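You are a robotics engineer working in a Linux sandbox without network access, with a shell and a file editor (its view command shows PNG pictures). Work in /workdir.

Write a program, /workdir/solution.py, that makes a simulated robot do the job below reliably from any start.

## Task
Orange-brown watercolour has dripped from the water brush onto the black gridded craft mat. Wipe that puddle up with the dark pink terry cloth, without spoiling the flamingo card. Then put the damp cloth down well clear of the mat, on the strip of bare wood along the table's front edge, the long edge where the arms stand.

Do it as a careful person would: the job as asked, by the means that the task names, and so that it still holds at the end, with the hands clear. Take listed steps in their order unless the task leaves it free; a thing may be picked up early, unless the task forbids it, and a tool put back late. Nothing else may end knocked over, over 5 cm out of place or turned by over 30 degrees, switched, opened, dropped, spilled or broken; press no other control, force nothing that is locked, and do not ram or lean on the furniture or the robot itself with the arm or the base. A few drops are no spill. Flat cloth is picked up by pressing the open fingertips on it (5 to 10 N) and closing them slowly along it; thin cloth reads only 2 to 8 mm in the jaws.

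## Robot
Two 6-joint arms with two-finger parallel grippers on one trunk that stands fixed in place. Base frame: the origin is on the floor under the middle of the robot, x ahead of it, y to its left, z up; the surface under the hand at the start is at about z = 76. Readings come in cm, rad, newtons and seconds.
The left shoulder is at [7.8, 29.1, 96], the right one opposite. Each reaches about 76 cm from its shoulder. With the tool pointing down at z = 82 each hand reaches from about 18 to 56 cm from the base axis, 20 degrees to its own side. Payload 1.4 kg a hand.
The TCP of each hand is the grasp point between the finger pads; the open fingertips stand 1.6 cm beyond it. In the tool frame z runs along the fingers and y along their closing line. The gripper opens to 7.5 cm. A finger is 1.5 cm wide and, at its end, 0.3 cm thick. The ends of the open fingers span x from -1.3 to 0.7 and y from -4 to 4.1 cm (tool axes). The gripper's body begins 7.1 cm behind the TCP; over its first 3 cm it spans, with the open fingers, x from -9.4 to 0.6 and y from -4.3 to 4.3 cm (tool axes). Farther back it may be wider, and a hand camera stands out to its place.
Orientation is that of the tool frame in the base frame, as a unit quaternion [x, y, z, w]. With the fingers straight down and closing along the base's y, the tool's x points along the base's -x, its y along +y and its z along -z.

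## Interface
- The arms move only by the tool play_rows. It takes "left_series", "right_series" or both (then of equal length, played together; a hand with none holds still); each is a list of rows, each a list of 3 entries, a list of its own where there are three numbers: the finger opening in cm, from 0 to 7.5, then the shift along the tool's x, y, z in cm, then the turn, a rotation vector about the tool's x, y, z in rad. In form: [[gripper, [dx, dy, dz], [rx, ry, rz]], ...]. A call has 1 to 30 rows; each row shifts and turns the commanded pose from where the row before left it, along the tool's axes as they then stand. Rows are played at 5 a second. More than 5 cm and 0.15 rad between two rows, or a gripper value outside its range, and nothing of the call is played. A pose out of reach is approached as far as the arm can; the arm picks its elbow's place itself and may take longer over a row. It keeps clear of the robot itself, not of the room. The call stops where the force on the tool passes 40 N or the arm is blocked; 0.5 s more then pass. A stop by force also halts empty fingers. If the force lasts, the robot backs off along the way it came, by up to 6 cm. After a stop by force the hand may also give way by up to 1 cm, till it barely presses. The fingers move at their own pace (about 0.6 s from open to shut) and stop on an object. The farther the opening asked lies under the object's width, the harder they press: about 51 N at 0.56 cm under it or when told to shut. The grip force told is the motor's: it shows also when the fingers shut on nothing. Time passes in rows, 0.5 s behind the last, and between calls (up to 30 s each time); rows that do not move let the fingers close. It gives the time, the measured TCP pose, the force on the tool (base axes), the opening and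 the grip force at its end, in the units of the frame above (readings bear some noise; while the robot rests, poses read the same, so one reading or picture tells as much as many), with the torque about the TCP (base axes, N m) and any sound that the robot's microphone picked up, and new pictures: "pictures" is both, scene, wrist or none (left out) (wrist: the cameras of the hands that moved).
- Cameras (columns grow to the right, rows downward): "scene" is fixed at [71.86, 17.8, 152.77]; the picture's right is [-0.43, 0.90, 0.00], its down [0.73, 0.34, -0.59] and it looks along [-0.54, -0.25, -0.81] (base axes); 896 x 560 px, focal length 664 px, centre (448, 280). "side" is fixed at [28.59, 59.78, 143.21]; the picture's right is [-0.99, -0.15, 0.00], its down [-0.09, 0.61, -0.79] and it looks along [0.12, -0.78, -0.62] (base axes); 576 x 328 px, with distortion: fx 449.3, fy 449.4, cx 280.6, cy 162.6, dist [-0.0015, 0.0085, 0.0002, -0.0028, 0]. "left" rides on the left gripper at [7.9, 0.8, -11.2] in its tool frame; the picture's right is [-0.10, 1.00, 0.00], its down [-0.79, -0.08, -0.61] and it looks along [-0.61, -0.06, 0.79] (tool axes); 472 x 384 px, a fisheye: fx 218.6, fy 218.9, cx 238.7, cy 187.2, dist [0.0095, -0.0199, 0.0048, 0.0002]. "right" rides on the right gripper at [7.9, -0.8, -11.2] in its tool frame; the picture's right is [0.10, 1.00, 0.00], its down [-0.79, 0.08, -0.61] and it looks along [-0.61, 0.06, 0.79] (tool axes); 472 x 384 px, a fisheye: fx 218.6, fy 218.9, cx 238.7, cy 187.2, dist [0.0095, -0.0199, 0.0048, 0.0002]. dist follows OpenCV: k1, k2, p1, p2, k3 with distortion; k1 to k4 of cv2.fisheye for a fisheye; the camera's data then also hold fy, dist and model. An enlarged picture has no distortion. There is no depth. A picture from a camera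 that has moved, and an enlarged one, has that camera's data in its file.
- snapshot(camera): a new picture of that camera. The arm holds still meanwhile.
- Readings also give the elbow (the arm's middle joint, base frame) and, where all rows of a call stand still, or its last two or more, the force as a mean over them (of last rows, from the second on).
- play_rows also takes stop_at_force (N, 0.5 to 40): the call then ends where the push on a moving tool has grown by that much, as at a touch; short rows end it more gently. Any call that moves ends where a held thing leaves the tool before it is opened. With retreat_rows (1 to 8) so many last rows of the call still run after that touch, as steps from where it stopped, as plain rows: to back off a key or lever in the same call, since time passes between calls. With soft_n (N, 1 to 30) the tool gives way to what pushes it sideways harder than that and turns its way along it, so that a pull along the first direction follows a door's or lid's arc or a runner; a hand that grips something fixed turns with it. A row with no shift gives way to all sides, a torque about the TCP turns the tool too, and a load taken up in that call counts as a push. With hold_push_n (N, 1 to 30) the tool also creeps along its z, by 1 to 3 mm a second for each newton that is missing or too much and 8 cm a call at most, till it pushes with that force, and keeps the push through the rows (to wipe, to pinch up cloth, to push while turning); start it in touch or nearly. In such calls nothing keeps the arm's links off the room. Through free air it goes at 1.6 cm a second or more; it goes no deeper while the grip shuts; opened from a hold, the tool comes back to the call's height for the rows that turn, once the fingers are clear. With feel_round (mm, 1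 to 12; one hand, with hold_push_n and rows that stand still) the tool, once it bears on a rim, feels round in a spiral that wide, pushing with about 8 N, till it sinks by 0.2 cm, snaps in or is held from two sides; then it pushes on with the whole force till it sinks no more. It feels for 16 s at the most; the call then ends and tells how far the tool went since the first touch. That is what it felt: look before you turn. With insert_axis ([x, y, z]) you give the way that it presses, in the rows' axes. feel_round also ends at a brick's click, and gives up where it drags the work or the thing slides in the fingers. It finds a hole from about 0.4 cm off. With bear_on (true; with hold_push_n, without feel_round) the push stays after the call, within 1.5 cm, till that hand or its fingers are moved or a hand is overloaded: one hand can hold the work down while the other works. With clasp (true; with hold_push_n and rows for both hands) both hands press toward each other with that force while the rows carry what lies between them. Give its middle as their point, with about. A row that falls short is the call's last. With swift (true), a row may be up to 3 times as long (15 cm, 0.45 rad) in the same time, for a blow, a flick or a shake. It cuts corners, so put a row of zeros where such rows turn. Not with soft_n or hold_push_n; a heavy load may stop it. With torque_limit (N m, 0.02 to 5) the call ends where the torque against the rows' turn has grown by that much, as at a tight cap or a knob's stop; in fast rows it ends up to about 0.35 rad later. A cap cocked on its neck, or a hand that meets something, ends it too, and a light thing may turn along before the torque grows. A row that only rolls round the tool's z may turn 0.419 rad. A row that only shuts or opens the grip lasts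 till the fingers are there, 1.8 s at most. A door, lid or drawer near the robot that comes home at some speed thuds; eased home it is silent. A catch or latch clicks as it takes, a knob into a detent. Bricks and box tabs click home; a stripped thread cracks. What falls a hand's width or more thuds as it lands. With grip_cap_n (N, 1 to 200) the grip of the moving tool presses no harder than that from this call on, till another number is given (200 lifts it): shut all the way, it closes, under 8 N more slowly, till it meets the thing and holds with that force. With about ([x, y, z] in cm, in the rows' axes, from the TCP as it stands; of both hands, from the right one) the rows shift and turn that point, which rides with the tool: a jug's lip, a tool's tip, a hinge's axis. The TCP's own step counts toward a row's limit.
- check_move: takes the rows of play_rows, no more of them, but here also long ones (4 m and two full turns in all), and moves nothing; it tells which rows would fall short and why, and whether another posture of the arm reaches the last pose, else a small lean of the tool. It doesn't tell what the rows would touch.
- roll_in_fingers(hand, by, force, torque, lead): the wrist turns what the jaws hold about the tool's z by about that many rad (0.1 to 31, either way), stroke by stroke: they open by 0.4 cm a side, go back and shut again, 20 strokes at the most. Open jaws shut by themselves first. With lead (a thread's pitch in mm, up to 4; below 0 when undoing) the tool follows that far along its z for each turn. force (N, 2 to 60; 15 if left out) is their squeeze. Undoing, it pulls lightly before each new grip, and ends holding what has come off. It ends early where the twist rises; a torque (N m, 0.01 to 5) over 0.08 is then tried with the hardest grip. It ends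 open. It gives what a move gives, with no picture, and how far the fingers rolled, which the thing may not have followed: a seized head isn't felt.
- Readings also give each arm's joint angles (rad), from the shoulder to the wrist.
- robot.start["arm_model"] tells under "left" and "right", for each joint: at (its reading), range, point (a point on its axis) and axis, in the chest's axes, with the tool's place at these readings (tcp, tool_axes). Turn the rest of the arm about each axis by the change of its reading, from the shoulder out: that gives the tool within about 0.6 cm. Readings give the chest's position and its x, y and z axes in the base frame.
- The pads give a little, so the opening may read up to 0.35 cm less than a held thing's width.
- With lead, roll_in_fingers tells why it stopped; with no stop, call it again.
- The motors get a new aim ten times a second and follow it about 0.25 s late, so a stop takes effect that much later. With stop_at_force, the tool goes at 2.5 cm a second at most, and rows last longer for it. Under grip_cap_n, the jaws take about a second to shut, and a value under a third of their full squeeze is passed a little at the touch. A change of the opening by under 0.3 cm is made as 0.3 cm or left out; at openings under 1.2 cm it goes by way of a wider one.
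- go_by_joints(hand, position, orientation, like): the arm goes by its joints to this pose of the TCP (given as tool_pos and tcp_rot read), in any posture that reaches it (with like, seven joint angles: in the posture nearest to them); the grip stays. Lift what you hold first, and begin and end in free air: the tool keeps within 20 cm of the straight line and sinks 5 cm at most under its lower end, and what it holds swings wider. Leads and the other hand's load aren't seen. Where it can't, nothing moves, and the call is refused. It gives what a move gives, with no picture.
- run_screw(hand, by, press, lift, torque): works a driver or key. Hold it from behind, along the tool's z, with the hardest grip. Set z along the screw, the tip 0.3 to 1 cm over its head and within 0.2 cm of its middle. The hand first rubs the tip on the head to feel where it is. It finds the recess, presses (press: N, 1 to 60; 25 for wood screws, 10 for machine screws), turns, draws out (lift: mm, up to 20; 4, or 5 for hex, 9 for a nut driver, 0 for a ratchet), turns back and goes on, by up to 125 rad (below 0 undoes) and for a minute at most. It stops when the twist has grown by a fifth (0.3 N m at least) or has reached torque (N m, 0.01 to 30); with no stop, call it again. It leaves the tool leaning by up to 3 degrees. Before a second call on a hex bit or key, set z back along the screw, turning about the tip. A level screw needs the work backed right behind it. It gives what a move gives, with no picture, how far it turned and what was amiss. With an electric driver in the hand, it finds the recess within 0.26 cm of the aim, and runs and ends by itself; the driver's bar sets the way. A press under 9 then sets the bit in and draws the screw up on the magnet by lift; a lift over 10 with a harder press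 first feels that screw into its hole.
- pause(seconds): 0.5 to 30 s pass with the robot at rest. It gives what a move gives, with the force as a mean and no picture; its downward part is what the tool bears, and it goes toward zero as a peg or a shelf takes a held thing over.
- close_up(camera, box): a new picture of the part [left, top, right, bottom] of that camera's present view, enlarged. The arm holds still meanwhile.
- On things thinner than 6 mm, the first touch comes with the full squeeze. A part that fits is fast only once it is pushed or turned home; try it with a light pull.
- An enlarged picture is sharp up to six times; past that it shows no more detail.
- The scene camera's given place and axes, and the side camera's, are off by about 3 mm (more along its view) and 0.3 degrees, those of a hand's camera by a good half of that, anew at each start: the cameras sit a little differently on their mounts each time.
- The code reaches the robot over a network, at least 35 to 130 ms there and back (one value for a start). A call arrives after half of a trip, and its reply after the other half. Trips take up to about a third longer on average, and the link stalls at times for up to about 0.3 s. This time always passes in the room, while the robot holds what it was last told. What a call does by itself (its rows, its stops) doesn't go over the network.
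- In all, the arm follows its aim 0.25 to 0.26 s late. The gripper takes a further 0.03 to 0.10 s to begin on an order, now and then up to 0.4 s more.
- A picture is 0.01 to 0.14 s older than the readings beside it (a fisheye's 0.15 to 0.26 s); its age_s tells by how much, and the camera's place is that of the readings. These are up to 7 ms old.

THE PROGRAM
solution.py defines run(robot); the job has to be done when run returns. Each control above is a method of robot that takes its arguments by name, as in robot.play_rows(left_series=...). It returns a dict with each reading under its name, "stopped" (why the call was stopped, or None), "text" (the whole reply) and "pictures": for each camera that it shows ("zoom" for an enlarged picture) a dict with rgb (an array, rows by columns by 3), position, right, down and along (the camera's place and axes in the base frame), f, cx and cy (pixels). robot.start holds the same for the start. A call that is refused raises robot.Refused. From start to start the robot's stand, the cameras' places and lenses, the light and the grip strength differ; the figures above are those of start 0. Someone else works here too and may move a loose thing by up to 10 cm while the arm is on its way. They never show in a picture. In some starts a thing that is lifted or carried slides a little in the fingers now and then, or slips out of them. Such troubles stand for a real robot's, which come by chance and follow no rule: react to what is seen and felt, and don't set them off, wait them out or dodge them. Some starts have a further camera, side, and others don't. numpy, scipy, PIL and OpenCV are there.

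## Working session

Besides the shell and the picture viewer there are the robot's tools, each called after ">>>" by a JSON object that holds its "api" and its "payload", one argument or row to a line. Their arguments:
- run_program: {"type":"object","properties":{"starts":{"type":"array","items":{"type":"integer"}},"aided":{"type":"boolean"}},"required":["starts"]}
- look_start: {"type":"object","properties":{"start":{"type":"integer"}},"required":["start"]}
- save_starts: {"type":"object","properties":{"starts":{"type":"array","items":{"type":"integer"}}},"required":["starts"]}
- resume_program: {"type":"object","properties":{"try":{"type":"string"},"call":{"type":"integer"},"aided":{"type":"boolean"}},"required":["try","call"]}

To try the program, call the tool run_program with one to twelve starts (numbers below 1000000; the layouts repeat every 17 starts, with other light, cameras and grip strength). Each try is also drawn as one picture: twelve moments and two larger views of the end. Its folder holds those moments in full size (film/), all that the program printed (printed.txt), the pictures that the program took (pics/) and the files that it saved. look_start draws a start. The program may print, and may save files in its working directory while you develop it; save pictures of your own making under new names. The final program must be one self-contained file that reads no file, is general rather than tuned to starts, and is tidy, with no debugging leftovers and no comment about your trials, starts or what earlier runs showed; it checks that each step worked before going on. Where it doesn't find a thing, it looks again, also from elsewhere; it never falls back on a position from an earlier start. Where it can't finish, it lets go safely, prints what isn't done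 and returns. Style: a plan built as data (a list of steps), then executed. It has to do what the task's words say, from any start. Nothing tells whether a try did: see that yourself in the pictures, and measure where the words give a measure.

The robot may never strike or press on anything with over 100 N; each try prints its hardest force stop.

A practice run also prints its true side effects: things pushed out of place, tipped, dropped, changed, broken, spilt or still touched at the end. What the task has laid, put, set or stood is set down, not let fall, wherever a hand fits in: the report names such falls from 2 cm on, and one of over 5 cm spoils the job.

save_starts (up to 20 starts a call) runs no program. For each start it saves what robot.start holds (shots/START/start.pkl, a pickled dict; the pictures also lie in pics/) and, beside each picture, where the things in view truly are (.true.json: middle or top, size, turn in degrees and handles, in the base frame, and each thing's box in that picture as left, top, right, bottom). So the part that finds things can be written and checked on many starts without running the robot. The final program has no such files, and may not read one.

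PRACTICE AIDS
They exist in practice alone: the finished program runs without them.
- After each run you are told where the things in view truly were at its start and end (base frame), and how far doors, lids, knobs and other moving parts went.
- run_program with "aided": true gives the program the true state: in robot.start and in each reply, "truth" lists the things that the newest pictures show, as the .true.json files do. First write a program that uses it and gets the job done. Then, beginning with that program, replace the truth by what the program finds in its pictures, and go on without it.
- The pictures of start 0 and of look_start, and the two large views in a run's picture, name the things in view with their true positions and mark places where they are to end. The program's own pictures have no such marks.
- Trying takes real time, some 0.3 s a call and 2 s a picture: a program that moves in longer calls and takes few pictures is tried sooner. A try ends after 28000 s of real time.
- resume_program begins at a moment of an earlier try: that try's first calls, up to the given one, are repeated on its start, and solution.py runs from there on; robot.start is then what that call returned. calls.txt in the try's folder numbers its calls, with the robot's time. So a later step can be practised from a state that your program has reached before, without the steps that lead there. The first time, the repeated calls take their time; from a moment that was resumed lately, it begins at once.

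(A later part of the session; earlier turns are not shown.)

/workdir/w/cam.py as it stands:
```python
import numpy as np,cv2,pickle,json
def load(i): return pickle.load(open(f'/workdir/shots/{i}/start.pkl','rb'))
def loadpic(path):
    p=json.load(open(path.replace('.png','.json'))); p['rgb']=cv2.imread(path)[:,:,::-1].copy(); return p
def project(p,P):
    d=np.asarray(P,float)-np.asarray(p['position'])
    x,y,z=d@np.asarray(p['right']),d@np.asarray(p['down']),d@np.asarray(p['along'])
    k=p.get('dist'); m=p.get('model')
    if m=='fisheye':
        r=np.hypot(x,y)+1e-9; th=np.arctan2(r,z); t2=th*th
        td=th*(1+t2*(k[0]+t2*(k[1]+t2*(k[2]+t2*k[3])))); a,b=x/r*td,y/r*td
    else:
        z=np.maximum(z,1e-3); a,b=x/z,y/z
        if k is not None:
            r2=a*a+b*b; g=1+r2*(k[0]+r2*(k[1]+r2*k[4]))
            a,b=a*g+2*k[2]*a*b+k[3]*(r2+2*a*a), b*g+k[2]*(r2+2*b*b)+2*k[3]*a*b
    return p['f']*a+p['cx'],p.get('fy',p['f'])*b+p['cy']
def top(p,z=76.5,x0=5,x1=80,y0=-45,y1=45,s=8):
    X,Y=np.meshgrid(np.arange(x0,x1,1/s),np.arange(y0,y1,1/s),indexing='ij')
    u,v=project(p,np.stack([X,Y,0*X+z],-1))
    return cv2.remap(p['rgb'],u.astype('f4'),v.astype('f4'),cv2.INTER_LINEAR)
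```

>>> {"api": "run_program", "payload": {
  "starts": [42,43,44,45,46,47,48,51,52,54,55,57]
}}

```text
start 42: the program ran to its end; ended at 72 s after 76 calls; force stops 0; side effects: none; picture: runs/017_start42/film.png
truly, at the start (base frame, cm): terry cloth middle [59.4, -1.8, 77.2], its own corners [[60.6, 7.7, 76.8], [57.9, -6.9, 76.8], [58.1, -15.2, 77.2], [55.5, 5.9, 78.1]], 52% lying open; table front strip top [27.5, 8.0, 76.0], turned -90.0 degrees; blank white card middle [46.7, -11.6, 76.5], its own corners [[42.5, -17.2, 76.5], [50.7, -17.3, 76.5], [50.9, -6.0, 76.5], [42.7, -5.9, 76.5]], 100% lying open; water brush middle [46.4, 13.1, 77.2], turned 147.0 degrees; brush head middle [52.0, 17.2, 77.2], turned 151.0 degrees; pen cap middle [49.6, 25.0, 77.1], turned -103.0 degrees; sponge middle [48.0, -27.5, 77.6]; pen cap middle [50.6, 26.1, 77.1], turned 74.0 degrees; pen cap middle [48.6, 29.6, 77.1], turned -105.0 degrees; pen cap middle [51.0, 27.5, 77.1], turned -95.0 degrees; pen cap middle [50.3, 30.4, 77.1], turned 72.0 degrees; melon brush pen middle [54.9, 23.6, 77.0], turned -103.0 degrees; harbour brush pen middle [53.9, 28.0, 77.0], turned -105.0 degrees; flamingo card middle [56.9, 15.2, 76.5], its own corners [[50.7, 18.5, 76.5], [51.8, 10.3, 76.5], [63.0, 11.9, 76.5], [61.9, 20.0, 76.5]], 100% lying open; rosehip brush pen middle [56.0, 24.7, 77.0], turned 74.0 degrees; foxglove brush pen middle [56.3, 26.0, 77.0], turned -95.0 degrees
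truly, at the end (base frame, cm): terry cloth middle [26.1, 5.3, 77.8], its own corners [[22.7, 10.0, 76.3], [24.3, 3.7, 76.4], [25.1, -5.4, 76.6], [21.4, 8.9, 76.8]], 31% lying open; table front strip top [27.5, 8.0, 76.0], turned -90.0 degrees; sponge middle [48.0, -27.5, 77.6]; pen cap middle [48.6, 29.6, 77.1], turned -105.0 degrees; pen cap middle [49.6, 25.0, 77.1], turned -103.0 degrees; water brush middle [46.4, 13.1, 77.2], turned 147.0 degrees; pen cap middle [50.6, 26.1, 77.1], turned 74.0 degrees; pen cap middle [50.3, 30.4, 77.1], turned 72.0 degrees; pen cap middle [51.0, 27.5, 77.1], turned -95.0 degrees; blank white card middle [46.7, -11.6, 76.5], its own corners [[42.5, -17.2, 76.5], [50.7, -17.3, 76.5], [50.9, -6.0, 76.5], [42.7, -5.9, 76.5]], 100% lying open; brush head middle [52.0, 17.2, 77.2], turned 151.0 degrees; harbour brush pen middle [53.9, 28.0, 77.0], turned -105.0 degrees; blue card middle [48.5, 43.5, 76.0], its own corners [[42.6, 47.2, 76.0], [43.1, 39.0, 76.0], [54.4, 39.8, 76.0], [53.9, 48.0, 76.0]], 100% lying open; melon brush pen middle [54.9, 23.6, 77.0], turned -103.0 degrees
Done.

start 43: the program ran to its end; ended at 83 s after 75 calls; force stops 0; side effects: none; picture: runs/017_start43/film.png
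truly, at the start (base frame, cm): terry cloth middle [54.4, -1.8, 77.2], its own corners [[55.6, 7.7, 76.8], [52.9, -6.9, 76.8], [53.1, -15.2, 77.2], [50.5, 5.9, 78.1]], 52% lying open; table front strip top [22.5, 8.0, 76.0], turned -90.0 degrees; water brush middle [41.4, 13.1, 77.2], turned 147.0 degrees; blank white card middle [41.7, -11.6, 76.5], its own corners [[37.5, -17.2, 76.5], [45.7, -17.3, 76.5], [45.9, -6.0, 76.5], [37.7, -5.9, 76.5]], 100% lying open; brush head middle [47.0, 17.2, 77.2], turned 151.0 degrees; pen cap middle [44.6, 25.0, 77.1], turned -103.0 degrees; sponge middle [43.0, -27.5, 77.6]; pen cap middle [45.6, 26.1, 77.1], turned 74.0 degrees; pen cap middle [46.0, 27.5, 77.1], turned -95.0 degrees; pen cap middle [43.6, 29.6, 77.1], turned -105.0 degrees; pen cap middle [45.3, 30.4, 77.1], turned 72.0 degrees; melon brush pen middle [49.9, 23.6, 77.0], turned -103.0 degrees; flamingo card middle [51.9, 15.2, 76.5], its own corners [[45.7, 18.5, 76.5], [46.8, 10.4, 76.5], [58.0, 11.9, 76.5], [56.9, 20.0, 76.5]], 100% lying open; harbour brush pen middle [48.9, 28.0, 77.0], turned -105.0 degrees; rosehip brush pen middle [51.0, 24.7, 77.0], turned 74.0 degrees; foxglove brush pen middle [51.3, 26.0, 77.0], turned -95.0 degrees
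truly, at the end (base frame, cm): terry cloth middle [23.6, 5.8, 77.5], its own corners [[24.3, 14.0, 76.3], [20.2, 3.7, 76.4], [21.1, -5.6, 76.6], [19.0, 11.6, 78.2]], 36% lying open; table front strip top [22.5, 8.0, 76.0], turned -90.0 degrees; sponge middle [43.0, -27.5, 77.6]; pen cap middle [43.6, 29.6, 77.1], turned -105.0 degrees; pen cap middle [44.6, 25.0, 77.1], turned -103.0 degrees; pen cap middle [45.6, 26.1, 77.1], turned 74.0 degrees; pen cap middle [45.3, 30.4, 77.1], turned 72.0 degrees; water brush middle [41.4, 13.1, 77.2], turned 148.0 degrees; pen cap middle [46.0, 27.5, 77.1], turned -95.0 degrees; blank white card middle [41.7, -11.6, 76.5], its own corners [[37.5, -17.2, 76.5], [45.7, -17.3, 76.5], [45.9, -6.0, 76.5], [37.7, -5.9, 76.5]], 100% lying open; brush head middle [47.0, 17.2, 77.2], turned 152.0 degrees; harbour brush pen middle [48.9, 28.0, 77.0], turned -105.0 degrees; melon brush pen middle [49.9, 23.6, 77.0], turned -103.0 degrees; lagoon brush pen middle [50.6, 28.8, 77.0], turned 72.0 degrees; rosehip brush pen middle [51.0, 24.7, 77.0], turned 74.0 degrees; blue card middle [43.5, 43.5, 76.0], its own corners [[37.6, 47.2, 76.0], [38.1, 39.0, 76.0], [49.4, 39.8, 76.0], [48.9, 48.0, 76.0]], 100% lying open
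Done.

start 44: the program ran to its end; ended at 84 s after 75 calls; force stops 0; side effects: none; picture: runs/017_start44/film.png
truly, at the start (base frame, cm): terry cloth middle [54.4, -6.8, 77.2], its own corners [[55.6, 2.7, 76.8], [52.9, -11.9, 76.8], [53.1, -20.2, 77.2], [50.4, 0.9, 78.1]], 52% lying open; table front strip top [22.5, 3.0, 76.0], turned -90.0 degrees; water brush middle [41.4, 8.1, 77.2], turned 147.0 degrees; blank white card middle [41.7, -16.6, 76.5], its own corners [[37.5, -22.2, 76.5], [45.7, -22.3, 76.5], [45.9, -11.0, 76.5], [37.7, -10.9, 76.5]], 100% lying open; brush head middle [47.0, 12.2, 77.2], turned 151.0 degrees; pen cap middle [44.6, 20.0, 77.1], turned -103.0 degrees; pen cap middle [45.6, 21.1, 77.1], turned 74.0 degrees; pen cap middle [43.6, 24.6, 77.1], turned -105.0 degrees; pen cap middle [46.0, 22.5, 77.1], turned -95.0 degrees; pen cap middle [45.3, 25.4, 77.1], turned 72.0 degrees; melon brush pen middle [49.9, 18.6, 77.0], turned -103.0 degrees; harbour brush pen middle [48.9, 23.0, 77.0], turned -105.0 degrees; flamingo card middle [51.9, 10.2, 76.5], its own corners [[45.7, 13.5, 76.5], [46.8, 5.4, 76.5], [58.0, 6.9, 76.5], [56.9, 15.0, 76.5]], 100% lying open; rosehip brush pen middle [50.9, 19.7, 77.0], turned 74.0 degrees; foxglove brush pen middle [51.3, 21.0, 77.0], turned -95.0 degrees; lagoon brush pen middle [50.6, 23.8, 77.0], turned 72.0 degrees
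truly, at the end (base frame, cm): terry cloth middle [23.0, 3.1, 77.5], its own corners [[24.0, 11.4, 76.3], [21.4, 1.0, 76.4], [20.3, -8.4, 76.6], [18.9, 9.6, 78.4]], 35% lying open; table front strip top [22.5, 3.0, 76.0], turned -90.0 degrees; sponge middle [43.0, -32.5, 77.6]; pen cap middle [43.6, 24.6, 77.1], turned -105.0 degrees; blank white card middle [41.7, -16.6, 76.5], its own corners [[37.5, -22.2, 76.5], [45.7, -22.3, 76.5], [45.9, -11.0, 76.5], [37.7, -10.9, 76.5]], 100% lying open; pen cap middle [45.3, 25.4, 77.1], turned 72.0 degrees; pen cap middle [44.6, 20.0, 77.1], turned -103.0 degrees; pen cap middle [45.6, 21.1, 77.1], turned 74.0 degrees; pen cap middle [46.0, 22.5, 77.1], turned -95.0 degrees; blue card middle [43.5, 38.5, 76.0], its own corners [[37.6, 42.2, 76.0], [38.1, 34.0, 76.0], [49.4, 34.8, 76.0], [48.9, 43.0, 76.0]], 100% lying open; water brush middle [41.4, 8.1, 77.2], turned 147.0 degrees; harbour brush pen middle [48.9, 23.0, 77.0], turned -105.0 degrees; brush head middle [47.0, 12.2, 77.2], turned 151.0 degrees; lagoon brush pen middle [50.6, 23.8, 77.0], turned 72.0 degrees; melon brush pen middle [49.9, 18.6, 77.0], turned -103.0 degrees; rosehip brush pen middle [50.9, 19.7, 77.0], turned 74.0 degrees
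Done.

start 45: the program ran to its end; ended at 77 s after 76 calls; force stops 0; side effects: none; picture: runs/017_start45/film.png
truly, at the start (base frame, cm): terry cloth middle [59.4, -1.8, 77.2], its own corners [[60.6, 7.7, 76.8], [57.9, -6.9, 76.8], [58.1, -15.2, 77.2], [55.5, 5.9, 78.1]], 52% lying open; table front strip top [27.5, 8.0, 76.0], turned -90.0 degrees; water brush middle [46.4, 13.1, 77.2], turned 147.0 degrees; brush head middle [52.0, 17.2, 77.2], turned 151.0 degrees; pen cap middle [49.6, 25.0, 77.1], turned -103.0 degrees; pen cap middle [48.6, 29.6, 77.1], turned -105.0 degrees; flamingo card middle [56.9, 15.2, 76.5], its own corners [[50.7, 18.5, 76.5], [51.8, 10.3, 76.5], [63.0, 11.9, 76.5], [61.9, 20.0, 76.5]], 100% lying open; pen cap middle [50.3, 30.4, 77.1], turned 72.0 degrees; melon brush pen middle [54.9, 23.6, 77.0], turned -103.0 degrees; blank white card middle [46.7, -11.6, 76.5], its own corners [[42.5, -17.2, 76.5], [50.7, -17.3, 76.5], [50.9, -6.0, 76.5], [42.7, -5.9, 76.5]], 100% lying open; harbour brush pen middle [53.9, 28.0, 77.0], turned -105.0 degrees; rosehip brush pen middle [56.0, 24.7, 77.0], turned 74.0 degrees; foxglove brush pen middle [56.3, 26.0, 77.0], turned -95.0 degrees; lagoon brush pen middle [55.6, 28.7, 77.0], turned 72.0 degrees; glass craft mat middle [60.0, 7.9, 76.2], turned -90.0 degrees; sponge middle [48.0, -27.5, 77.6]
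truly, at the end (base frame, cm): terry cloth middle [25.7, 4.5, 78.3], its own corners [[22.9, 9.8, 76.3], [25.6, -0.7, 76.3], [33.0, 3.7, 76.8], [22.6, 4.4, 77.7]], 26% lying open; table front strip top [27.5, 8.0, 76.0], turned -90.0 degrees; sponge middle [48.0, -27.5, 77.6]; pen cap middle [48.6, 29.6, 77.1], turned -105.0 degrees; pen cap middle [49.6, 25.0, 77.1], turned -103.0 degrees; water brush middle [46.4, 13.1, 77.2], turned 147.0 degrees; blank white card middle [46.7, -11.6, 76.5], its own corners [[42.5, -17.2, 76.5], [50.7, -17.3, 76.5], [50.9, -6.0, 76.5], [42.7, -5.9, 76.5]], 100% lying open; brush head middle [52.0, 17.2, 77.2], turned 151.0 degrees; harbour brush pen middle [53.9, 28.0, 77.0], turned -105.0 degrees; blue card middle [48.5, 43.5, 76.0], its own corners [[42.6, 47.2, 76.0], [43.1, 39.0, 76.0], [54.4, 39.8, 76.0], [53.9, 48.0, 76.0]], 100% lying open; melon brush pen middle [54.9, 23.6, 77.0], turned -103.0 degrees
Done.

start 46: the program ran to its end; ended at 152 s after 163 calls; force stops 0; side effects: none; picture: runs/017_start46/film.png
truly, at the start (base frame, cm): terry cloth middle [54.4, -6.8, 77.2], its own corners [[55.6, 2.7, 76.8], [52.9, -11.9, 76.8], [53.1, -20.2, 77.2], [50.4, 0.9, 78.1]], 52% lying open; table front strip top [22.5, 3.0, 76.0], turned -90.0 degrees; water brush middle [41.4, 8.1, 77.2], turned 147.0 degrees; pen cap middle [44.6, 20.0, 77.1], turned -103.0 degrees; brush head middle [47.0, 12.2, 77.2], turned 151.0 degrees; pen cap middle [45.6, 21.1, 77.1], turned 74.0 degrees; pen cap middle [43.6, 24.6, 77.1], turned -105.0 degrees; pen cap middle [45.3, 25.4, 77.1], turned 72.0 degrees; melon brush pen middle [49.9, 18.6, 77.0], turned -103.0 degrees; harbour brush pen middle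 [48.9, 23.0, 77.0], turned -105.0 degrees; rosehip brush pen middle [50.9, 19.7, 77.0], turned 74.0 degrees; flamingo card middle [51.9, 10.2, 76.5], its own corners [[45.7, 13.5, 76.5], [46.8, 5.4, 76.5], [58.0, 6.9, 76.5], [56.9, 15.0, 76.5]], 100% lying open; foxglove brush pen middle [51.3, 21.0, 77.0], turned -95.0 degrees; lagoon brush pen middle [50.6, 23.8, 77.0], turned 72.0 degrees; blank white card middle [41.7, -16.6, 76.5], its own corners [[37.5, -22.2, 76.5], [45.7, -22.3, 76.5], [45.9, -11.0, 76.5], [37.7, -10.9, 76.5]], 100% lying open; glass craft mat middle [55.0, 2.9, 76.2], turned -90.0 degrees
truly, at the end (base frame, cm): terry cloth middle [23.2, 3.8, 78.1], its own corners [[23.8, 10.4, 76.3], [21.0, -0.9, 76.3], [20.2, -3.1, 76.3], [18.8, 9.4, 77.9]], 27% lying open; table front strip top [22.5, 3.0, 76.0], turned -90.0 degrees; sponge middle [43.0, -32.5, 77.6]; blank white card middle [41.7, -16.6, 76.5], its own corners [[37.5, -22.2, 76.5], [45.7, -22.3, 76.5], [45.9, -11.0, 76.5], [37.7, -10.9, 76.5]], 100% lying open; pen cap middle [43.6, 24.6, 77.1], turned -105.0 degrees; pen cap middle [44.6, 20.0, 77.1], turned -103.0 degrees; pen cap middle [45.6, 21.1, 77.1], turned 74.0 degrees; blue card middle [43.5, 38.5, 76.0], its own corners [[37.6, 42.2, 76.0], [38.1, 34.0, 76.0], [49.4, 34.8, 76.0], [48.9, 43.0, 76.0]], 100% lying open; water brush middle [41.4, 8.1, 77.2], turned 147.0 degrees; harbour brush pen middle [48.9, 23.0, 77.0], turned -105.0 degrees; brush head middle [47.0, 12.2, 77.2], turned 151.0 degrees; lagoon brush pen middle [50.6, 23.8, 77.0], turned 72.0 degrees; melon brush pen middle [49.9, 18.6, 77.0], turned -103.0 degrees; rosehip brush pen middle [50.9, 19.7, 77.0], turned 74.0 degrees; foxglove brush pen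 middle [51.3, 21.0, 77.0], turned -95.0 degrees; ink mixing dish middle [55.5, -28.5, 77.3], turned -90.0 degrees
truly, parts that move: heat tool switch slides from 0 (shut) to 8 (open) mm: 0 at the start, 0 to 0 on the way, 0 at the end
Done.

start 47: the program ran to its end; ended at 92 s after 75 calls; force stops 0; side effects: none; picture: runs/017_start47/film.png
truly, at the start (base frame, cm): terry cloth middle [59.4, -1.8, 77.2], its own corners [[60.6, 7.7, 76.8], [57.9, -6.9, 76.8], [58.1, -15.2, 77.2], [55.5, 5.9, 78.1]], 52% lying open; table front strip top [27.5, 8.0, 76.0], turned -90.0 degrees; water brush middle [46.4, 13.1, 77.2], turned 147.0 degrees; brush head middle [52.0, 17.2, 77.2], turned 151.0 degrees; pen cap middle [49.6, 25.0, 77.1], turned -103.0 degrees; pen cap middle [48.6, 29.6, 77.1], turned -105.0 degrees; pen cap middle [50.6, 26.1, 77.1], turned 74.0 degrees; pen cap middle [51.0, 27.5, 77.1], turned -95.0 degrees; blank white card middle [46.7, -11.6, 76.5], its own corners [[42.5, -17.2, 76.5], [50.7, -17.3, 76.5], [50.9, -6.0, 76.5], [42.7, -5.9, 76.5]], 100% lying open; pen cap middle [50.3, 30.4, 77.1], turned 72.0 degrees; melon brush pen middle [54.9, 23.6, 77.0], turned -103.0 degrees; harbour brush pen middle [53.9, 28.0, 77.0], turned -105.0 degrees; flamingo card middle [56.9, 15.2, 76.5], its own corners [[50.7, 18.5, 76.5], [51.8, 10.3, 76.5], [63.0, 11.9, 76.5], [61.9, 20.0, 76.5]], 100% lying open; rosehip brush pen middle [56.0, 24.7, 77.0], turned 74.0 degrees; foxglove brush pen middle [56.3, 26.0, 77.0], turned -95.0 degrees; lagoon brush pen middle [55.6, 28.7, 77.0], turned 72.0 degrees
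truly, at the end (base frame, cm): terry cloth middle [27.1, 5.7, 78.1], its own corners [[21.9, 10.5, 76.3], [24.6, 3.2, 76.3], [24.6, -2.2, 76.5], [23.8, 6.3, 77.8]], 28% lying open; table front strip top [27.5, 8.0, 76.0], turned -90.0 degrees; sponge middle [48.0, -27.5, 77.6]; pen cap middle [48.6, 29.6, 77.1], turned -105.0 degrees; pen cap middle [49.6, 25.0, 77.1], turned -103.0 degrees; water brush middle [46.4, 13.1, 77.2], turned 147.0 degrees; pen cap middle [50.6, 26.1, 77.1], turned 74.0 degrees; pen cap middle [50.3, 30.4, 77.1], turned 72.0 degrees; pen cap middle [51.0, 27.5, 77.1], turned -95.0 degrees; blank white card middle [46.7, -11.6, 76.5], its own corners [[42.5, -17.2, 76.5], [50.7, -17.3, 76.5], [50.9, -6.0, 76.5], [42.7, -5.9, 76.5]], 100% lying open; brush head middle [52.0, 17.2, 77.2], turned 151.0 degrees; harbour brush pen middle [53.9, 28.0, 77.0], turned -105.0 degrees; blue card middle [48.5, 43.5, 76.0], its own corners [[42.6, 47.2, 76.0], [43.1, 39.0, 76.0], [54.4, 39.8, 76.0], [53.9, 48.0, 76.0]], 100% lying open; melon brush pen middle [54.9, 23.6, 77.0], turned -103.0 degrees; lagoon brush pen middle [55.6, 28.7, 77.0], turned 72.0 degrees; rosehip brush pen middle [56.0, 24.7, 77.0], turned 74.0 degrees
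Done.

start 48: the program ran to its end; ended at 73 s after 75 calls; force stops 0; side effects: none; picture: runs/017_start48/film.png
truly, at the start (base frame, cm): terry cloth middle [59.4, -1.8, 77.2], its own corners [[60.6, 7.7, 76.8], [57.9, -6.9, 76.8], [58.1, -15.2, 77.2], [55.5, 5.9, 78.1]], 52% lying open; table front strip top [27.5, 8.0, 76.0], turned -90.0 degrees; blank white card middle [46.7, -11.6, 76.5], its own corners [[42.5, -17.2, 76.5], [50.7, -17.3, 76.5], [50.9, -6.0, 76.5], [42.7, -5.9, 76.5]], 100% lying open; sponge middle [48.0, -27.5, 77.6]; water brush middle [46.4, 13.1, 77.2], turned 147.0 degrees; brush head middle [52.0, 17.2, 77.2], turned 151.0 degrees; pen cap middle [49.6, 25.0, 77.1], turned -103.0 degrees; pen cap middle [50.6, 26.1, 77.1], turned 74.0 degrees; ink mixing dish middle [60.5, -23.5, 77.3], turned -90.0 degrees; pen cap middle [48.6, 29.6, 77.1], turned -105.0 degrees; pen cap middle [51.0, 27.5, 77.1], turned -95.0 degrees; pen cap middle [50.3, 30.4, 77.1], turned 72.0 degrees; melon brush pen middle [54.9, 23.6, 77.0], turned -103.0 degrees; flamingo card middle [56.9, 15.2, 76.5], its own corners [[50.7, 18.5, 76.5], [51.8, 10.3, 76.5], [63.0, 11.9, 76.5], [61.9, 20.0, 76.5]], 100% lying open; harbour brush pen middle [53.9, 28.0, 77.0], turned -105.0 degrees; rosehip brush pen middle [56.0, 24.7, 77.0], turned 74.0 degrees
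truly, at the end (base frame, cm): terry cloth middle [25.8, 4.1, 78.2], its own corners [[22.6, 9.8, 76.3], [23.8, 2.5, 76.3], [24.4, -5.4, 76.6], [23.1, 4.7, 77.9]], 28% lying open; table front strip top [27.5, 8.0, 76.0], turned -90.0 degrees; sponge middle [48.0, -27.5, 77.6]; pen cap middle [48.6, 29.6, 77.1], turned -105.0 degrees; pen cap middle [49.6, 25.0, 77.1], turned -103.0 degrees; water brush middle [46.4, 13.1, 77.2], turned 147.0 degrees; pen cap middle [50.6, 26.1, 77.1], turned 74.0 degrees; pen cap middle [51.0, 27.5, 77.1], turned -95.0 degrees; blank white card middle [46.7, -11.6, 76.5], its own corners [[42.5, -17.2, 76.5], [50.7, -17.3, 76.5], [50.9, -6.0, 76.5], [42.7, -5.9, 76.5]], 100% lying open; brush head middle [52.0, 17.2, 77.2], turned 151.0 degrees; harbour brush pen middle [53.9, 28.0, 77.0], turned -105.0 degrees; blue card middle [48.5, 43.5, 76.0], its own corners [[42.6, 47.2, 76.0], [43.1, 39.0, 76.0], [54.4, 39.8, 76.0], [53.9, 48.0, 76.0]], 100% lying open; melon brush pen middle [54.9, 23.6, 77.0], turned -103.0 degrees; lagoon brush pen middle [55.6, 28.7, 77.0], turned 72.0 degrees; rosehip brush pen middle [56.0, 24.7, 77.0], turned 74.0 degrees; foxglove brush pen middle [56.3, 26.0, 77.0], turned -95.0 degrees
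Done.

start 51: the program ran to its end; ended at 75 s after 75 calls; force stops 0; side effects: none; picture: runs/017_start51/film.png
truly, at the start (base frame, cm): terry cloth middle [54.4, -1.8, 77.2], its own corners [[55.6, 7.7, 76.8], [52.9, -6.9, 76.8], [53.1, -15.2, 77.2], [50.5, 5.9, 78.1]], 52% lying open; table front strip top [22.5, 8.0, 76.0], turned -90.0 degrees; blank white card middle [41.7, -11.6, 76.5], its own corners [[37.5, -17.2, 76.5], [45.7, -17.3, 76.5], [45.9, -6.0, 76.5], [37.7, -5.9, 76.5]], 100% lying open; sponge middle [43.0, -27.5, 77.6]; water brush middle [41.4, 13.1, 77.2], turned 147.0 degrees; ink mixing dish middle [55.5, -23.5, 77.3], turned -90.0 degrees; brush head middle [47.0, 17.2, 77.2], turned 151.0 degrees; pen cap middle [44.6, 25.0, 77.1], turned -103.0 degrees; pen cap middle [45.6, 26.1, 77.1], turned 74.0 degrees; pen cap middle [43.6, 29.6, 77.1], turned -105.0 degrees; pen cap middle [46.0, 27.5, 77.1], turned -95.0 degrees; pen cap middle [45.3, 30.4, 77.1], turned 72.0 degrees; flamingo card middle [51.9, 15.2, 76.5], its own corners [[45.7, 18.5, 76.5], [46.8, 10.4, 76.5], [58.0, 11.9, 76.5], [56.9, 20.0, 76.5]], 100% lying open; melon brush pen middle [49.9, 23.6, 77.0], turned -103.0 degrees; harbour brush pen middle [48.9, 28.0, 77.0], turned -105.0 degrees; rosehip brush pen middle [51.0, 24.7, 77.0], turned 74.0 degrees
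truly, at the end (base frame, cm): terry cloth middle [24.2, 6.8, 78.0], its own corners [[25.3, 14.1, 76.3], [21.8, 4.1, 76.2], [22.4, -0.2, 76.3], [19.6, 12.5, 76.8]], 27% lying open; table front strip top [22.5, 8.0, 76.0], turned -90.0 degrees; sponge middle [43.0, -27.5, 77.6]; pen cap middle [43.6, 29.6, 77.1], turned -105.0 degrees; pen cap middle [44.6, 25.0, 77.1], turned -103.0 degrees; pen cap middle [45.6, 26.1, 77.1], turned 74.0 degrees; pen cap middle [45.3, 30.4, 77.1], turned 72.0 degrees; pen cap middle [46.0, 27.5, 77.1], turned -95.0 degrees; water brush middle [41.4, 13.1, 77.2], turned 147.0 degrees; blank white card middle [41.7, -11.6, 76.5], its own corners [[37.5, -17.2, 76.5], [45.7, -17.3, 76.5], [45.9, -6.0, 76.5], [37.7, -5.9, 76.5]], 100% lying open; brush head middle [47.0, 17.2, 77.2], turned 151.0 degrees; harbour brush pen middle [48.9, 28.0, 77.0], turned -105.0 degrees; melon brush pen middle [49.9, 23.6, 77.0], turned -103.0 degrees; lagoon brush pen middle [50.6, 28.8, 77.0], turned 72.0 degrees; blue card middle [43.5, 43.5, 76.0], its own corners [[37.6, 47.2, 76.0], [38.1, 39.0, 76.0], [49.4, 39.8, 76.0], [48.9, 48.0, 76.0]], 100% lying open; rosehip brush pen middle [51.0, 24.7, 77.0], turned 74.0 degrees
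Done.

start 52: the program ran to its end; ended at 78 s after 75 calls; force stops 0; side effects: none; picture: runs/017_start52/film.png
truly, at the start (base frame, cm): terry cloth middle [54.4, -6.8, 77.2], its own corners [[55.6, 2.7, 76.8], [52.9, -11.9, 76.8], [53.1, -20.2, 77.2], [50.4, 0.9, 78.1]], 52% lying open; table front strip top [22.5, 3.0, 76.0], turned -90.0 degrees; water brush middle [41.4, 8.1, 77.2], turned 147.0 degrees; brush head middle [47.0, 12.2, 77.2], turned 151.0 degrees; blank white card middle [41.7, -16.6, 76.5], its own corners [[37.5, -22.2, 76.5], [45.7, -22.3, 76.5], [45.9, -11.0, 76.5], [37.7, -10.9, 76.5]], 100% lying open; pen cap middle [45.3, 25.4, 77.1], turned 72.0 degrees; melon brush pen middle [49.9, 18.6, 77.0], turned -103.0 degrees; flamingo card middle [51.9, 10.2, 76.5], its own corners [[45.7, 13.5, 76.5], [46.8, 5.4, 76.5], [58.0, 6.9, 76.5], [56.9, 15.0, 76.5]], 100% lying open; harbour brush pen middle [48.9, 23.0, 77.0], turned -105.0 degrees; rosehip brush pen middle [50.9, 19.7, 77.0], turned 74.0 degrees; foxglove brush pen middle [51.3, 21.0, 77.0], turned -95.0 degrees; lagoon brush pen middle [50.6, 23.8, 77.0], turned 72.0 degrees; sponge middle [43.0, -32.5, 77.6]; glass craft mat middle [55.0, 2.9, 76.2], turned -90.0 degrees; blue card middle [43.5, 38.5, 76.0], its own corners [[37.6, 42.2, 76.0], [38.1, 34.0, 76.0], [49.4, 34.8, 76.0], [48.9, 43.0, 76.0]], 100% lying open; ink mixing dish middle [55.5, -28.5, 77.3], turned -90.0 degrees
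truly, at the end (base frame, cm): terry cloth middle [23.6, 3.7, 78.1], its own corners [[24.2, 10.7, 76.5], [23.8, 1.5, 76.3], [23.6, -1.4, 76.3], [18.5, 8.4, 76.3]], 28% lying open; table front strip top [22.5, 3.0, 76.0], turned -90.0 degrees; sponge middle [43.0, -32.5, 77.6]; blank white card middle [41.7, -16.6, 76.5], its own corners [[37.5, -22.2, 76.5], [45.7, -22.3, 76.5], [45.9, -11.0, 76.5], [37.7, -10.9, 76.5]], 100% lying open; blue card middle [43.5, 38.5, 76.0], its own corners [[37.6, 42.2, 76.0], [38.1, 34.0, 76.0], [49.4, 34.8, 76.0], [48.9, 43.0, 76.0]], 100% lying open; water brush middle [41.4, 8.1, 77.2], turned 147.0 degrees; harbour brush pen middle [48.9, 23.0, 77.0], turned -105.0 degrees; brush head middle [47.0, 12.2, 77.2], turned 151.0 degrees; lagoon brush pen middle [50.6, 23.8, 77.0], turned 72.0 degrees; melon brush pen middle [49.9, 18.6, 77.0], turned -103.0 degrees; rosehip brush pen middle [50.9, 19.7, 77.0], turned 74.0 degrees; foxglove brush pen middle [51.3, 21.0, 77.0], turned -95.0 degrees; ink mixing dish middle [55.5, -28.5, 77.3], turned -90.0 degrees; gift box lid middle [43.5, 53.0, 78.8], turned -94.0 degrees
truly, parts that move: heat tool switch slides from 0 (shut) to 8 (open) mm: 0 at the start, 0 to 0 on the way, 0 at the end
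Done.

start 54: the program ran to its end; ended at 78 s after 75 calls; force stops 0; side effects: none; picture: runs/017_start54/film.png
truly, at the start (base frame, cm): terry cloth middle [54.4, -1.8, 77.2], its own corners [[55.6, 7.7, 76.8], [52.9, -6.9, 76.8], [53.1, -15.2, 77.2], [50.5, 5.9, 78.1]], 52% lying open; table front strip top [22.5, 8.0, 76.0], turned -90.0 degrees; sponge middle [43.0, -27.5, 77.6]; blank white card middle [41.7, -11.6, 76.5], its own corners [[37.5, -17.2, 76.5], [45.7, -17.3, 76.5], [45.9, -6.0, 76.5], [37.7, -5.9, 76.5]], 100% lying open; water brush middle [41.4, 13.1, 77.2], turned 147.0 degrees; ink mixing dish middle [55.5, -23.5, 77.3], turned -90.0 degrees; brush head middle [47.0, 17.2, 77.2], turned 151.0 degrees; pen cap middle [44.6, 25.0, 77.1], turned -103.0 degrees; pen cap middle [45.6, 26.1, 77.1], turned 74.0 degrees; flamingo card middle [51.9, 15.2, 76.5], its own corners [[45.7, 18.5, 76.5], [46.8, 10.4, 76.5], [58.0, 11.9, 76.5], [56.9, 20.0, 76.5]], 100% lying open; pen cap middle [46.0, 27.5, 77.1], turned -95.0 degrees; pen cap middle [43.6, 29.6, 77.1], turned -105.0 degrees; melon brush pen middle [49.9, 23.6, 77.0], turned -103.0 degrees; pen cap middle [45.3, 30.4, 77.1], turned 72.0 degrees; rosehip brush pen middle [51.0, 24.7, 77.0], turned 74.0 degrees; glass craft mat middle [55.0, 7.9, 76.2], turned -90.0 degrees
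truly, at the end (base frame, cm): terry cloth middle [25.0, 7.6, 78.2], its own corners [[25.6, 13.0, 76.3], [23.6, 5.0, 76.3], [24.1, -0.6, 76.3], [19.8, 12.7, 76.8]], 26% lying open; table front strip top [22.5, 8.0, 76.0], turned -90.0 degrees; sponge middle [43.0, -27.5, 77.6]; pen cap middle [43.6, 29.6, 77.1], turned -105.0 degrees; pen cap middle [44.6, 25.0, 77.1], turned -103.0 degrees; pen cap middle [45.6, 26.1, 77.1], turned 74.0 degrees; pen cap middle [45.3, 30.4, 77.1], turned 72.0 degrees; water brush middle [41.4, 13.1, 77.2], turned 147.0 degrees; pen cap middle [46.0, 27.5, 77.1], turned -95.0 degrees; blank white card middle [41.7, -11.6, 76.5], its own corners [[37.5, -17.2, 76.5], [45.7, -17.3, 76.5], [45.9, -6.0, 76.5], [37.7, -5.9, 76.5]], 100% lying open; brush head middle [47.0, 17.2, 77.2], turned 151.0 degrees; harbour brush pen middle [48.9, 28.0, 77.0], turned -105.0 degrees; melon brush pen middle [49.9, 23.6, 77.0], turned -103.0 degrees; lagoon brush pen middle [50.6, 28.8, 77.0], turned 72.0 degrees; rosehip brush pen middle [51.0, 24.7, 77.0], turned 74.0 degrees; blue card middle [43.5, 43.5, 76.0], its own corners [[37.6, 47.2, 76.0], [38.1, 39.0, 76.0], [49.4, 39.8, 76.0], [48.9, 48.0, 76.0]], 100% lying open
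Done.

start 55: the program ran to its end; ended at 72 s after 75 calls; force stops 0; side effects: none; picture: runs/017_start55/film.png
truly, at the start (base frame, cm): terry cloth middle [54.4, -6.8, 77.2], its own corners [[55.6, 2.7, 76.8], [52.9, -11.9, 76.8], [53.1, -20.2, 77.2], [50.4, 0.9, 78.1]], 52% lying open; table front strip top [22.5, 3.0, 76.0], turned -90.0 degrees; water brush middle [41.4, 8.1, 77.2], turned 147.0 degrees; blank white card middle [41.7, -16.6, 76.5], its own corners [[37.5, -22.2, 76.5], [45.7, -22.3, 76.5], [45.9, -11.0, 76.5], [37.7, -10.9, 76.5]], 100% lying open; brush head middle [47.0, 12.2, 77.2], turned 151.0 degrees; pen cap middle [44.6, 20.0, 77.1], turned -103.0 degrees; sponge middle [43.0, -32.5, 77.6]; pen cap middle [45.6, 21.1, 77.1], turned 74.0 degrees; pen cap middle [43.6, 24.6, 77.1], turned -105.0 degrees; pen cap middle [46.0, 22.5, 77.1], turned -95.0 degrees; flamingo card middle [51.9, 10.2, 76.5], its own corners [[45.7, 13.5, 76.5], [46.8, 5.4, 76.5], [58.0, 6.9, 76.5], [56.9, 15.0, 76.5]], 100% lying open; pen cap middle [45.3, 25.4, 77.1], turned 72.0 degrees; melon brush pen middle [49.9, 18.6, 77.0], turned -103.0 degrees; harbour brush pen middle [48.9, 23.0, 77.0], turned -105.0 degrees; rosehip brush pen middle [50.9, 19.7, 77.0], turned 74.0 degrees; glass craft mat middle [55.0, 2.9, 76.2], turned -90.0 degrees
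truly, at the end (base frame, cm): terry cloth middle [23.6, 3.7, 77.7], its own corners [[23.9, 11.5, 76.3], [23.8, -1.9, 77.1], [23.3, -8.1, 76.7], [19.5, 11.0, 79.0]], 35% lying open; table front strip top [22.5, 3.0, 76.0], turned -90.0 degrees; sponge middle [43.0, -32.5, 77.6]; pen cap middle [43.6, 24.6, 77.1], turned -105.0 degrees; pen cap middle [45.3, 25.4, 77.1], turned 72.0 degrees; pen cap middle [44.6, 20.0, 77.1], turned -103.0 degrees; blank white card middle [41.7, -16.6, 76.5], its own corners [[37.5, -22.2, 76.5], [45.7, -22.3, 76.5], [45.9, -11.0, 76.5], [37.7, -10.9, 76.5]], 100% lying open; pen cap middle [45.6, 21.1, 77.1], turned 74.0 degrees; pen cap middle [46.0, 22.5, 77.1], turned -95.0 degrees; blue card middle [43.5, 38.5, 76.0], its own corners [[37.6, 42.2, 76.0], [38.1, 34.0, 76.0], [49.4, 34.8, 76.0], [48.9, 43.0, 76.0]], 100% lying open; water brush middle [41.4, 8.1, 77.2], turned 147.0 degrees; harbour brush pen middle [48.9, 23.0, 77.0], turned -105.0 degrees; brush head middle [47.0, 12.2, 77.2], turned 151.0 degrees; lagoon brush pen middle [50.6, 23.8, 77.0], turned 72.0 degrees; melon brush pen middle [49.9, 18.6, 77.0], turned -103.0 degrees; rosehip brush pen middle [50.9, 19.7, 77.0], turned 74.0 degrees
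Done.

start 57: the program ran to its end; ended at 74 s after 75 calls; force stops 0; side effects: none; picture: runs/017_start57/film.png
truly, at the start (base frame, cm): terry cloth middle [54.4, -1.8, 77.2], its own corners [[55.6, 7.7, 76.8], [52.9, -6.9, 76.8], [53.1, -15.2, 77.2], [50.5, 5.9, 78.1]], 52% lying open; table front strip top [22.5, 8.0, 76.0], turned -90.0 degrees; blank white card middle [41.7, -11.6, 76.5], its own corners [[37.5, -17.2, 76.5], [45.7, -17.3, 76.5], [45.9, -6.0, 76.5], [37.7, -5.9, 76.5]], 100% lying open; water brush middle [41.4, 13.1, 77.2], turned 147.0 degrees; sponge middle [43.0, -27.5, 77.6]; brush head middle [47.0, 17.2, 77.2], turned 151.0 degrees; pen cap middle [44.6, 25.0, 77.1], turned -103.0 degrees; pen cap middle [45.6, 26.1, 77.1], turned 74.0 degrees; pen cap middle [43.6, 29.6, 77.1], turned -105.0 degrees; pen cap middle [46.0, 27.5, 77.1], turned -95.0 degrees; pen cap middle [45.3, 30.4, 77.1], turned 72.0 degrees; melon brush pen middle [49.9, 23.6, 77.0], turned -103.0 degrees; flamingo card middle [51.9, 15.2, 76.5], its own corners [[45.7, 18.5, 76.5], [46.8, 10.4, 76.5], [58.0, 11.9, 76.5], [56.9, 20.0, 76.5]], 100% lying open; harbour brush pen middle [48.9, 28.0, 77.0], turned -105.0 degrees; rosehip brush pen middle [51.0, 24.7, 77.0], turned 74.0 degrees; foxglove brush pen middle [51.3, 26.0, 77.0], turned -95.0 degrees
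truly, at the end (base frame, cm): terry cloth middle [23.0, 7.8, 78.1], its own corners [[22.1, 14.1, 76.3], [22.0, 5.8, 76.3], [20.0, -1.1, 76.3], [19.3, 13.8, 77.9]], 28% lying open; table front strip top [22.5, 8.0, 76.0], turned -90.0 degrees; sponge middle [43.0, -27.5, 77.6]; pen cap middle [43.6, 29.6, 77.1], turned -105.0 degrees; pen cap middle [44.6, 25.0, 77.1], turned -103.0 degrees; pen cap middle [45.6, 26.1, 77.1], turned 74.0 degrees; water brush middle [41.4, 13.1, 77.2], turned 147.0 degrees; pen cap middle [45.3, 30.4, 77.1], turned 72.0 degrees; pen cap middle [46.0, 27.5, 77.1], turned -95.0 degrees; blank white card middle [41.7, -11.6, 76.5], its own corners [[37.5, -17.2, 76.5], [45.7, -17.3, 76.5], [45.9, -6.0, 76.5], [37.7, -5.9, 76.5]], 100% lying open; brush head middle [47.0, 17.2, 77.2], turned 151.0 degrees; harbour brush pen middle [48.9, 28.0, 77.0], turned -105.0 degrees; melon brush pen middle [49.9, 23.6, 77.0], turned -103.0 degrees; lagoon brush pen middle [50.6, 28.8, 77.0], turned 72.0 degrees; rosehip brush pen middle [51.0, 24.7, 77.0], turned 74.0 degrees; foxglove brush pen middle [51.3, 26.0, 77.0], turned -95.0 degrees
truly, parts that move: heat tool switch slides from 0 (shut) to 8 (open) mm: 0 at the start, 0 to 0 on the way, 0 at the end
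Done.
```

```bash
cd /workdir/w && cat ba.py && python3 ba.py 017; python3 -c "
from PIL import Image; print(Image.open('t.jpg').size)"; cat ../runs/017_start46/printed.txt; cut -c1-150 ../runs/017_start46/calls.txt | grep -v snapshot
```

```text
# before/after of the work area, from the fixed camera that sees the flamingo card best
import sys,glob,cv2,numpy as np
from cam import *
ims=[]
for d in sorted(glob.glob(f'/workdir/runs/{sys.argv[1]}*')):
    n=int(d.split('start')[1]); m=n%17
    dx=5 if m in (2,5,8,11,13,14,15,16) else 0; dy=-5 if m in (1,4,7,10,12) else 0
    best=None
    for cam in ('scene','side'):
        fs=sorted(glob.glob(f'{d}/pics/*_{cam}.png'))
        if len(fs)<3: continue
        pair=[top(loadpic(f),76.5,11+dx,61+dx,-12+dy,22+dy,7).copy() for f in (fs[1],fs[-1])]
        s=(pair[1].sum(-1)>0).mean()+0.03*(cam=='scene')
        if best is None or s>best[0]: best=(s,pair)
    cv2.putText(best[1][0],str(n),(4,60),0,.7,(0,0,255),2); ims.append(np.hstack(best[1]))
ims+=[ims[0]*0]*(-len(ims)%4)
cv2.imwrite('t.jpg',np.vstack([np.hstack(ims[i:i+4]) for i in range(0,len(ims),4)])[:,:,::-1],[1,92])
(1904, 1050)
Done.
1 2.0 s play_rows
10 6.8 s play_rows
14 8.6 s play_rows
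15 11.2 s play_rows
16 23.5 s play_rows
17 25.1 s play_rows
18 26.8 s play_rows
22 30.5 s play_rows
23 32.3 s play_rows
27 36.3 s play_rows
28 38.3 s play_rows
32 40.4 s play_rows
36 42.9 s play_rows
40 45.5 s play_rows
44 48.0 s play_rows
48 50.7 s play_rows
52 53.5 s play_rows
56 55.6 s play_rows
57 57.2 s play_rows
58 58.5 s play_rows
59 60.3 s play_rows
60 63.6 s play_rows
62 63.7 s close_up
66 67.8 s play_rows
67 69.5 s play_rows
71 73.1 s play_rows
72 75.0 s play_rows
76 77.1 s play_rows
80 79.6 s play_rows
84 82.1 s play_rows
88 84.6 s play_rows
92 87.2 s play_rows
96 89.7 s play_rows
100 91.8 s play_rows
101 93.3 s play_rows
102 94.7 s play_rows
103 96.4 s play_rows
104 99.8 s play_rows
106 99.9 s close_up
110 103.7 s play_rows
111 105.5 s play_rows
115 109.0 s play_rows
116 110.9 s play_rows
120 113.0 s play_rows
124 116.1 s play_rows
128 119.2 s play_rows
132 122.3 s play_rows
136 125.4 s play_rows
140 128.6 s play_rows
144 131.1 s play_rows
145 132.7 s play_rows
146 134.0 s play_rows
147 136.0 s play_rows
148 139.3 s play_rows
150 139.4 s close_up
154 142.4 s play_rows
155 143.9 s play_rows
156 146.1 s play_rows
157 147.9 s play_rows
158 149.0 s play_rows
159 151.4 s play_rows
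```

View /workdir/runs/017_start46/film.png

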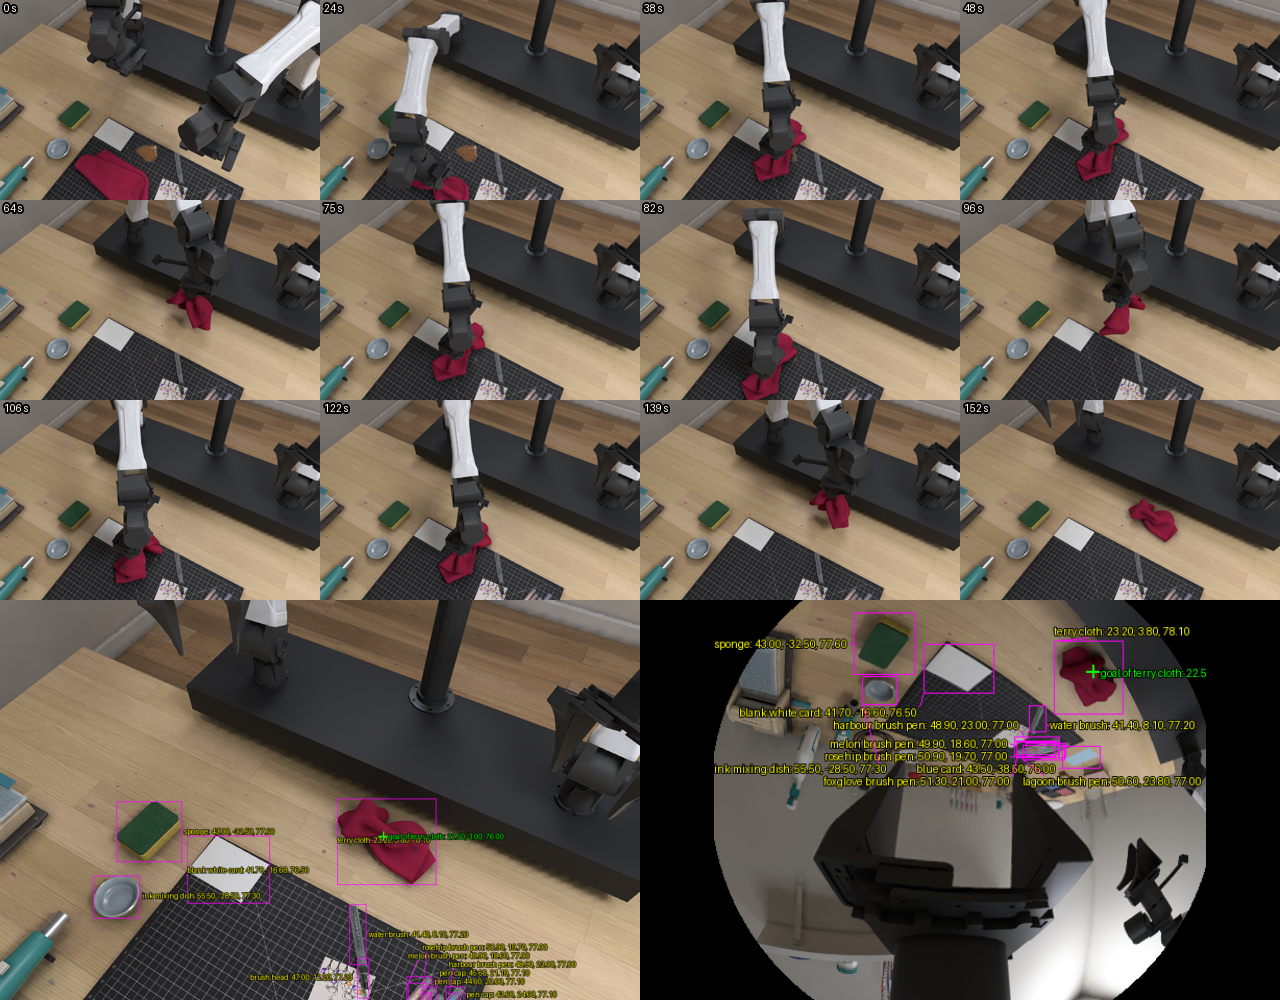

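```bash
cd /workdir/w && md5sum ../solution.py && python3 - <<'E'
import glob,cv2,numpy as np
ims=[]
for d in sorted(glob.glob('/workdir/runs/017*')):
    for f in sorted(glob.glob(d+'/pics/*_zoom.png')):
        im=cv2.resize(cv2.imread(f),(380,300),interpolation=cv2.INTER_AREA)
        im=np.clip(im*1.5,0,255).astype(np.uint8)
        cv2.putText(im,d.split('start')[1]+' '+f.split('/')[-1][:3],(4,24),0,.7,(0,0,255),2); ims.append(im)
print(len(ims))
ims+=[ims[0]*0]*(-len(ims)%5)
cv2.imwrite('z17.jpg',np.vstack([np.hstack(ims[i:i+5]) for i in range(0,len(ims),5)]),[1,92])
E
```

```text
955c740f3157b8cdc1baf97544a42357  ../solution.py
14
```

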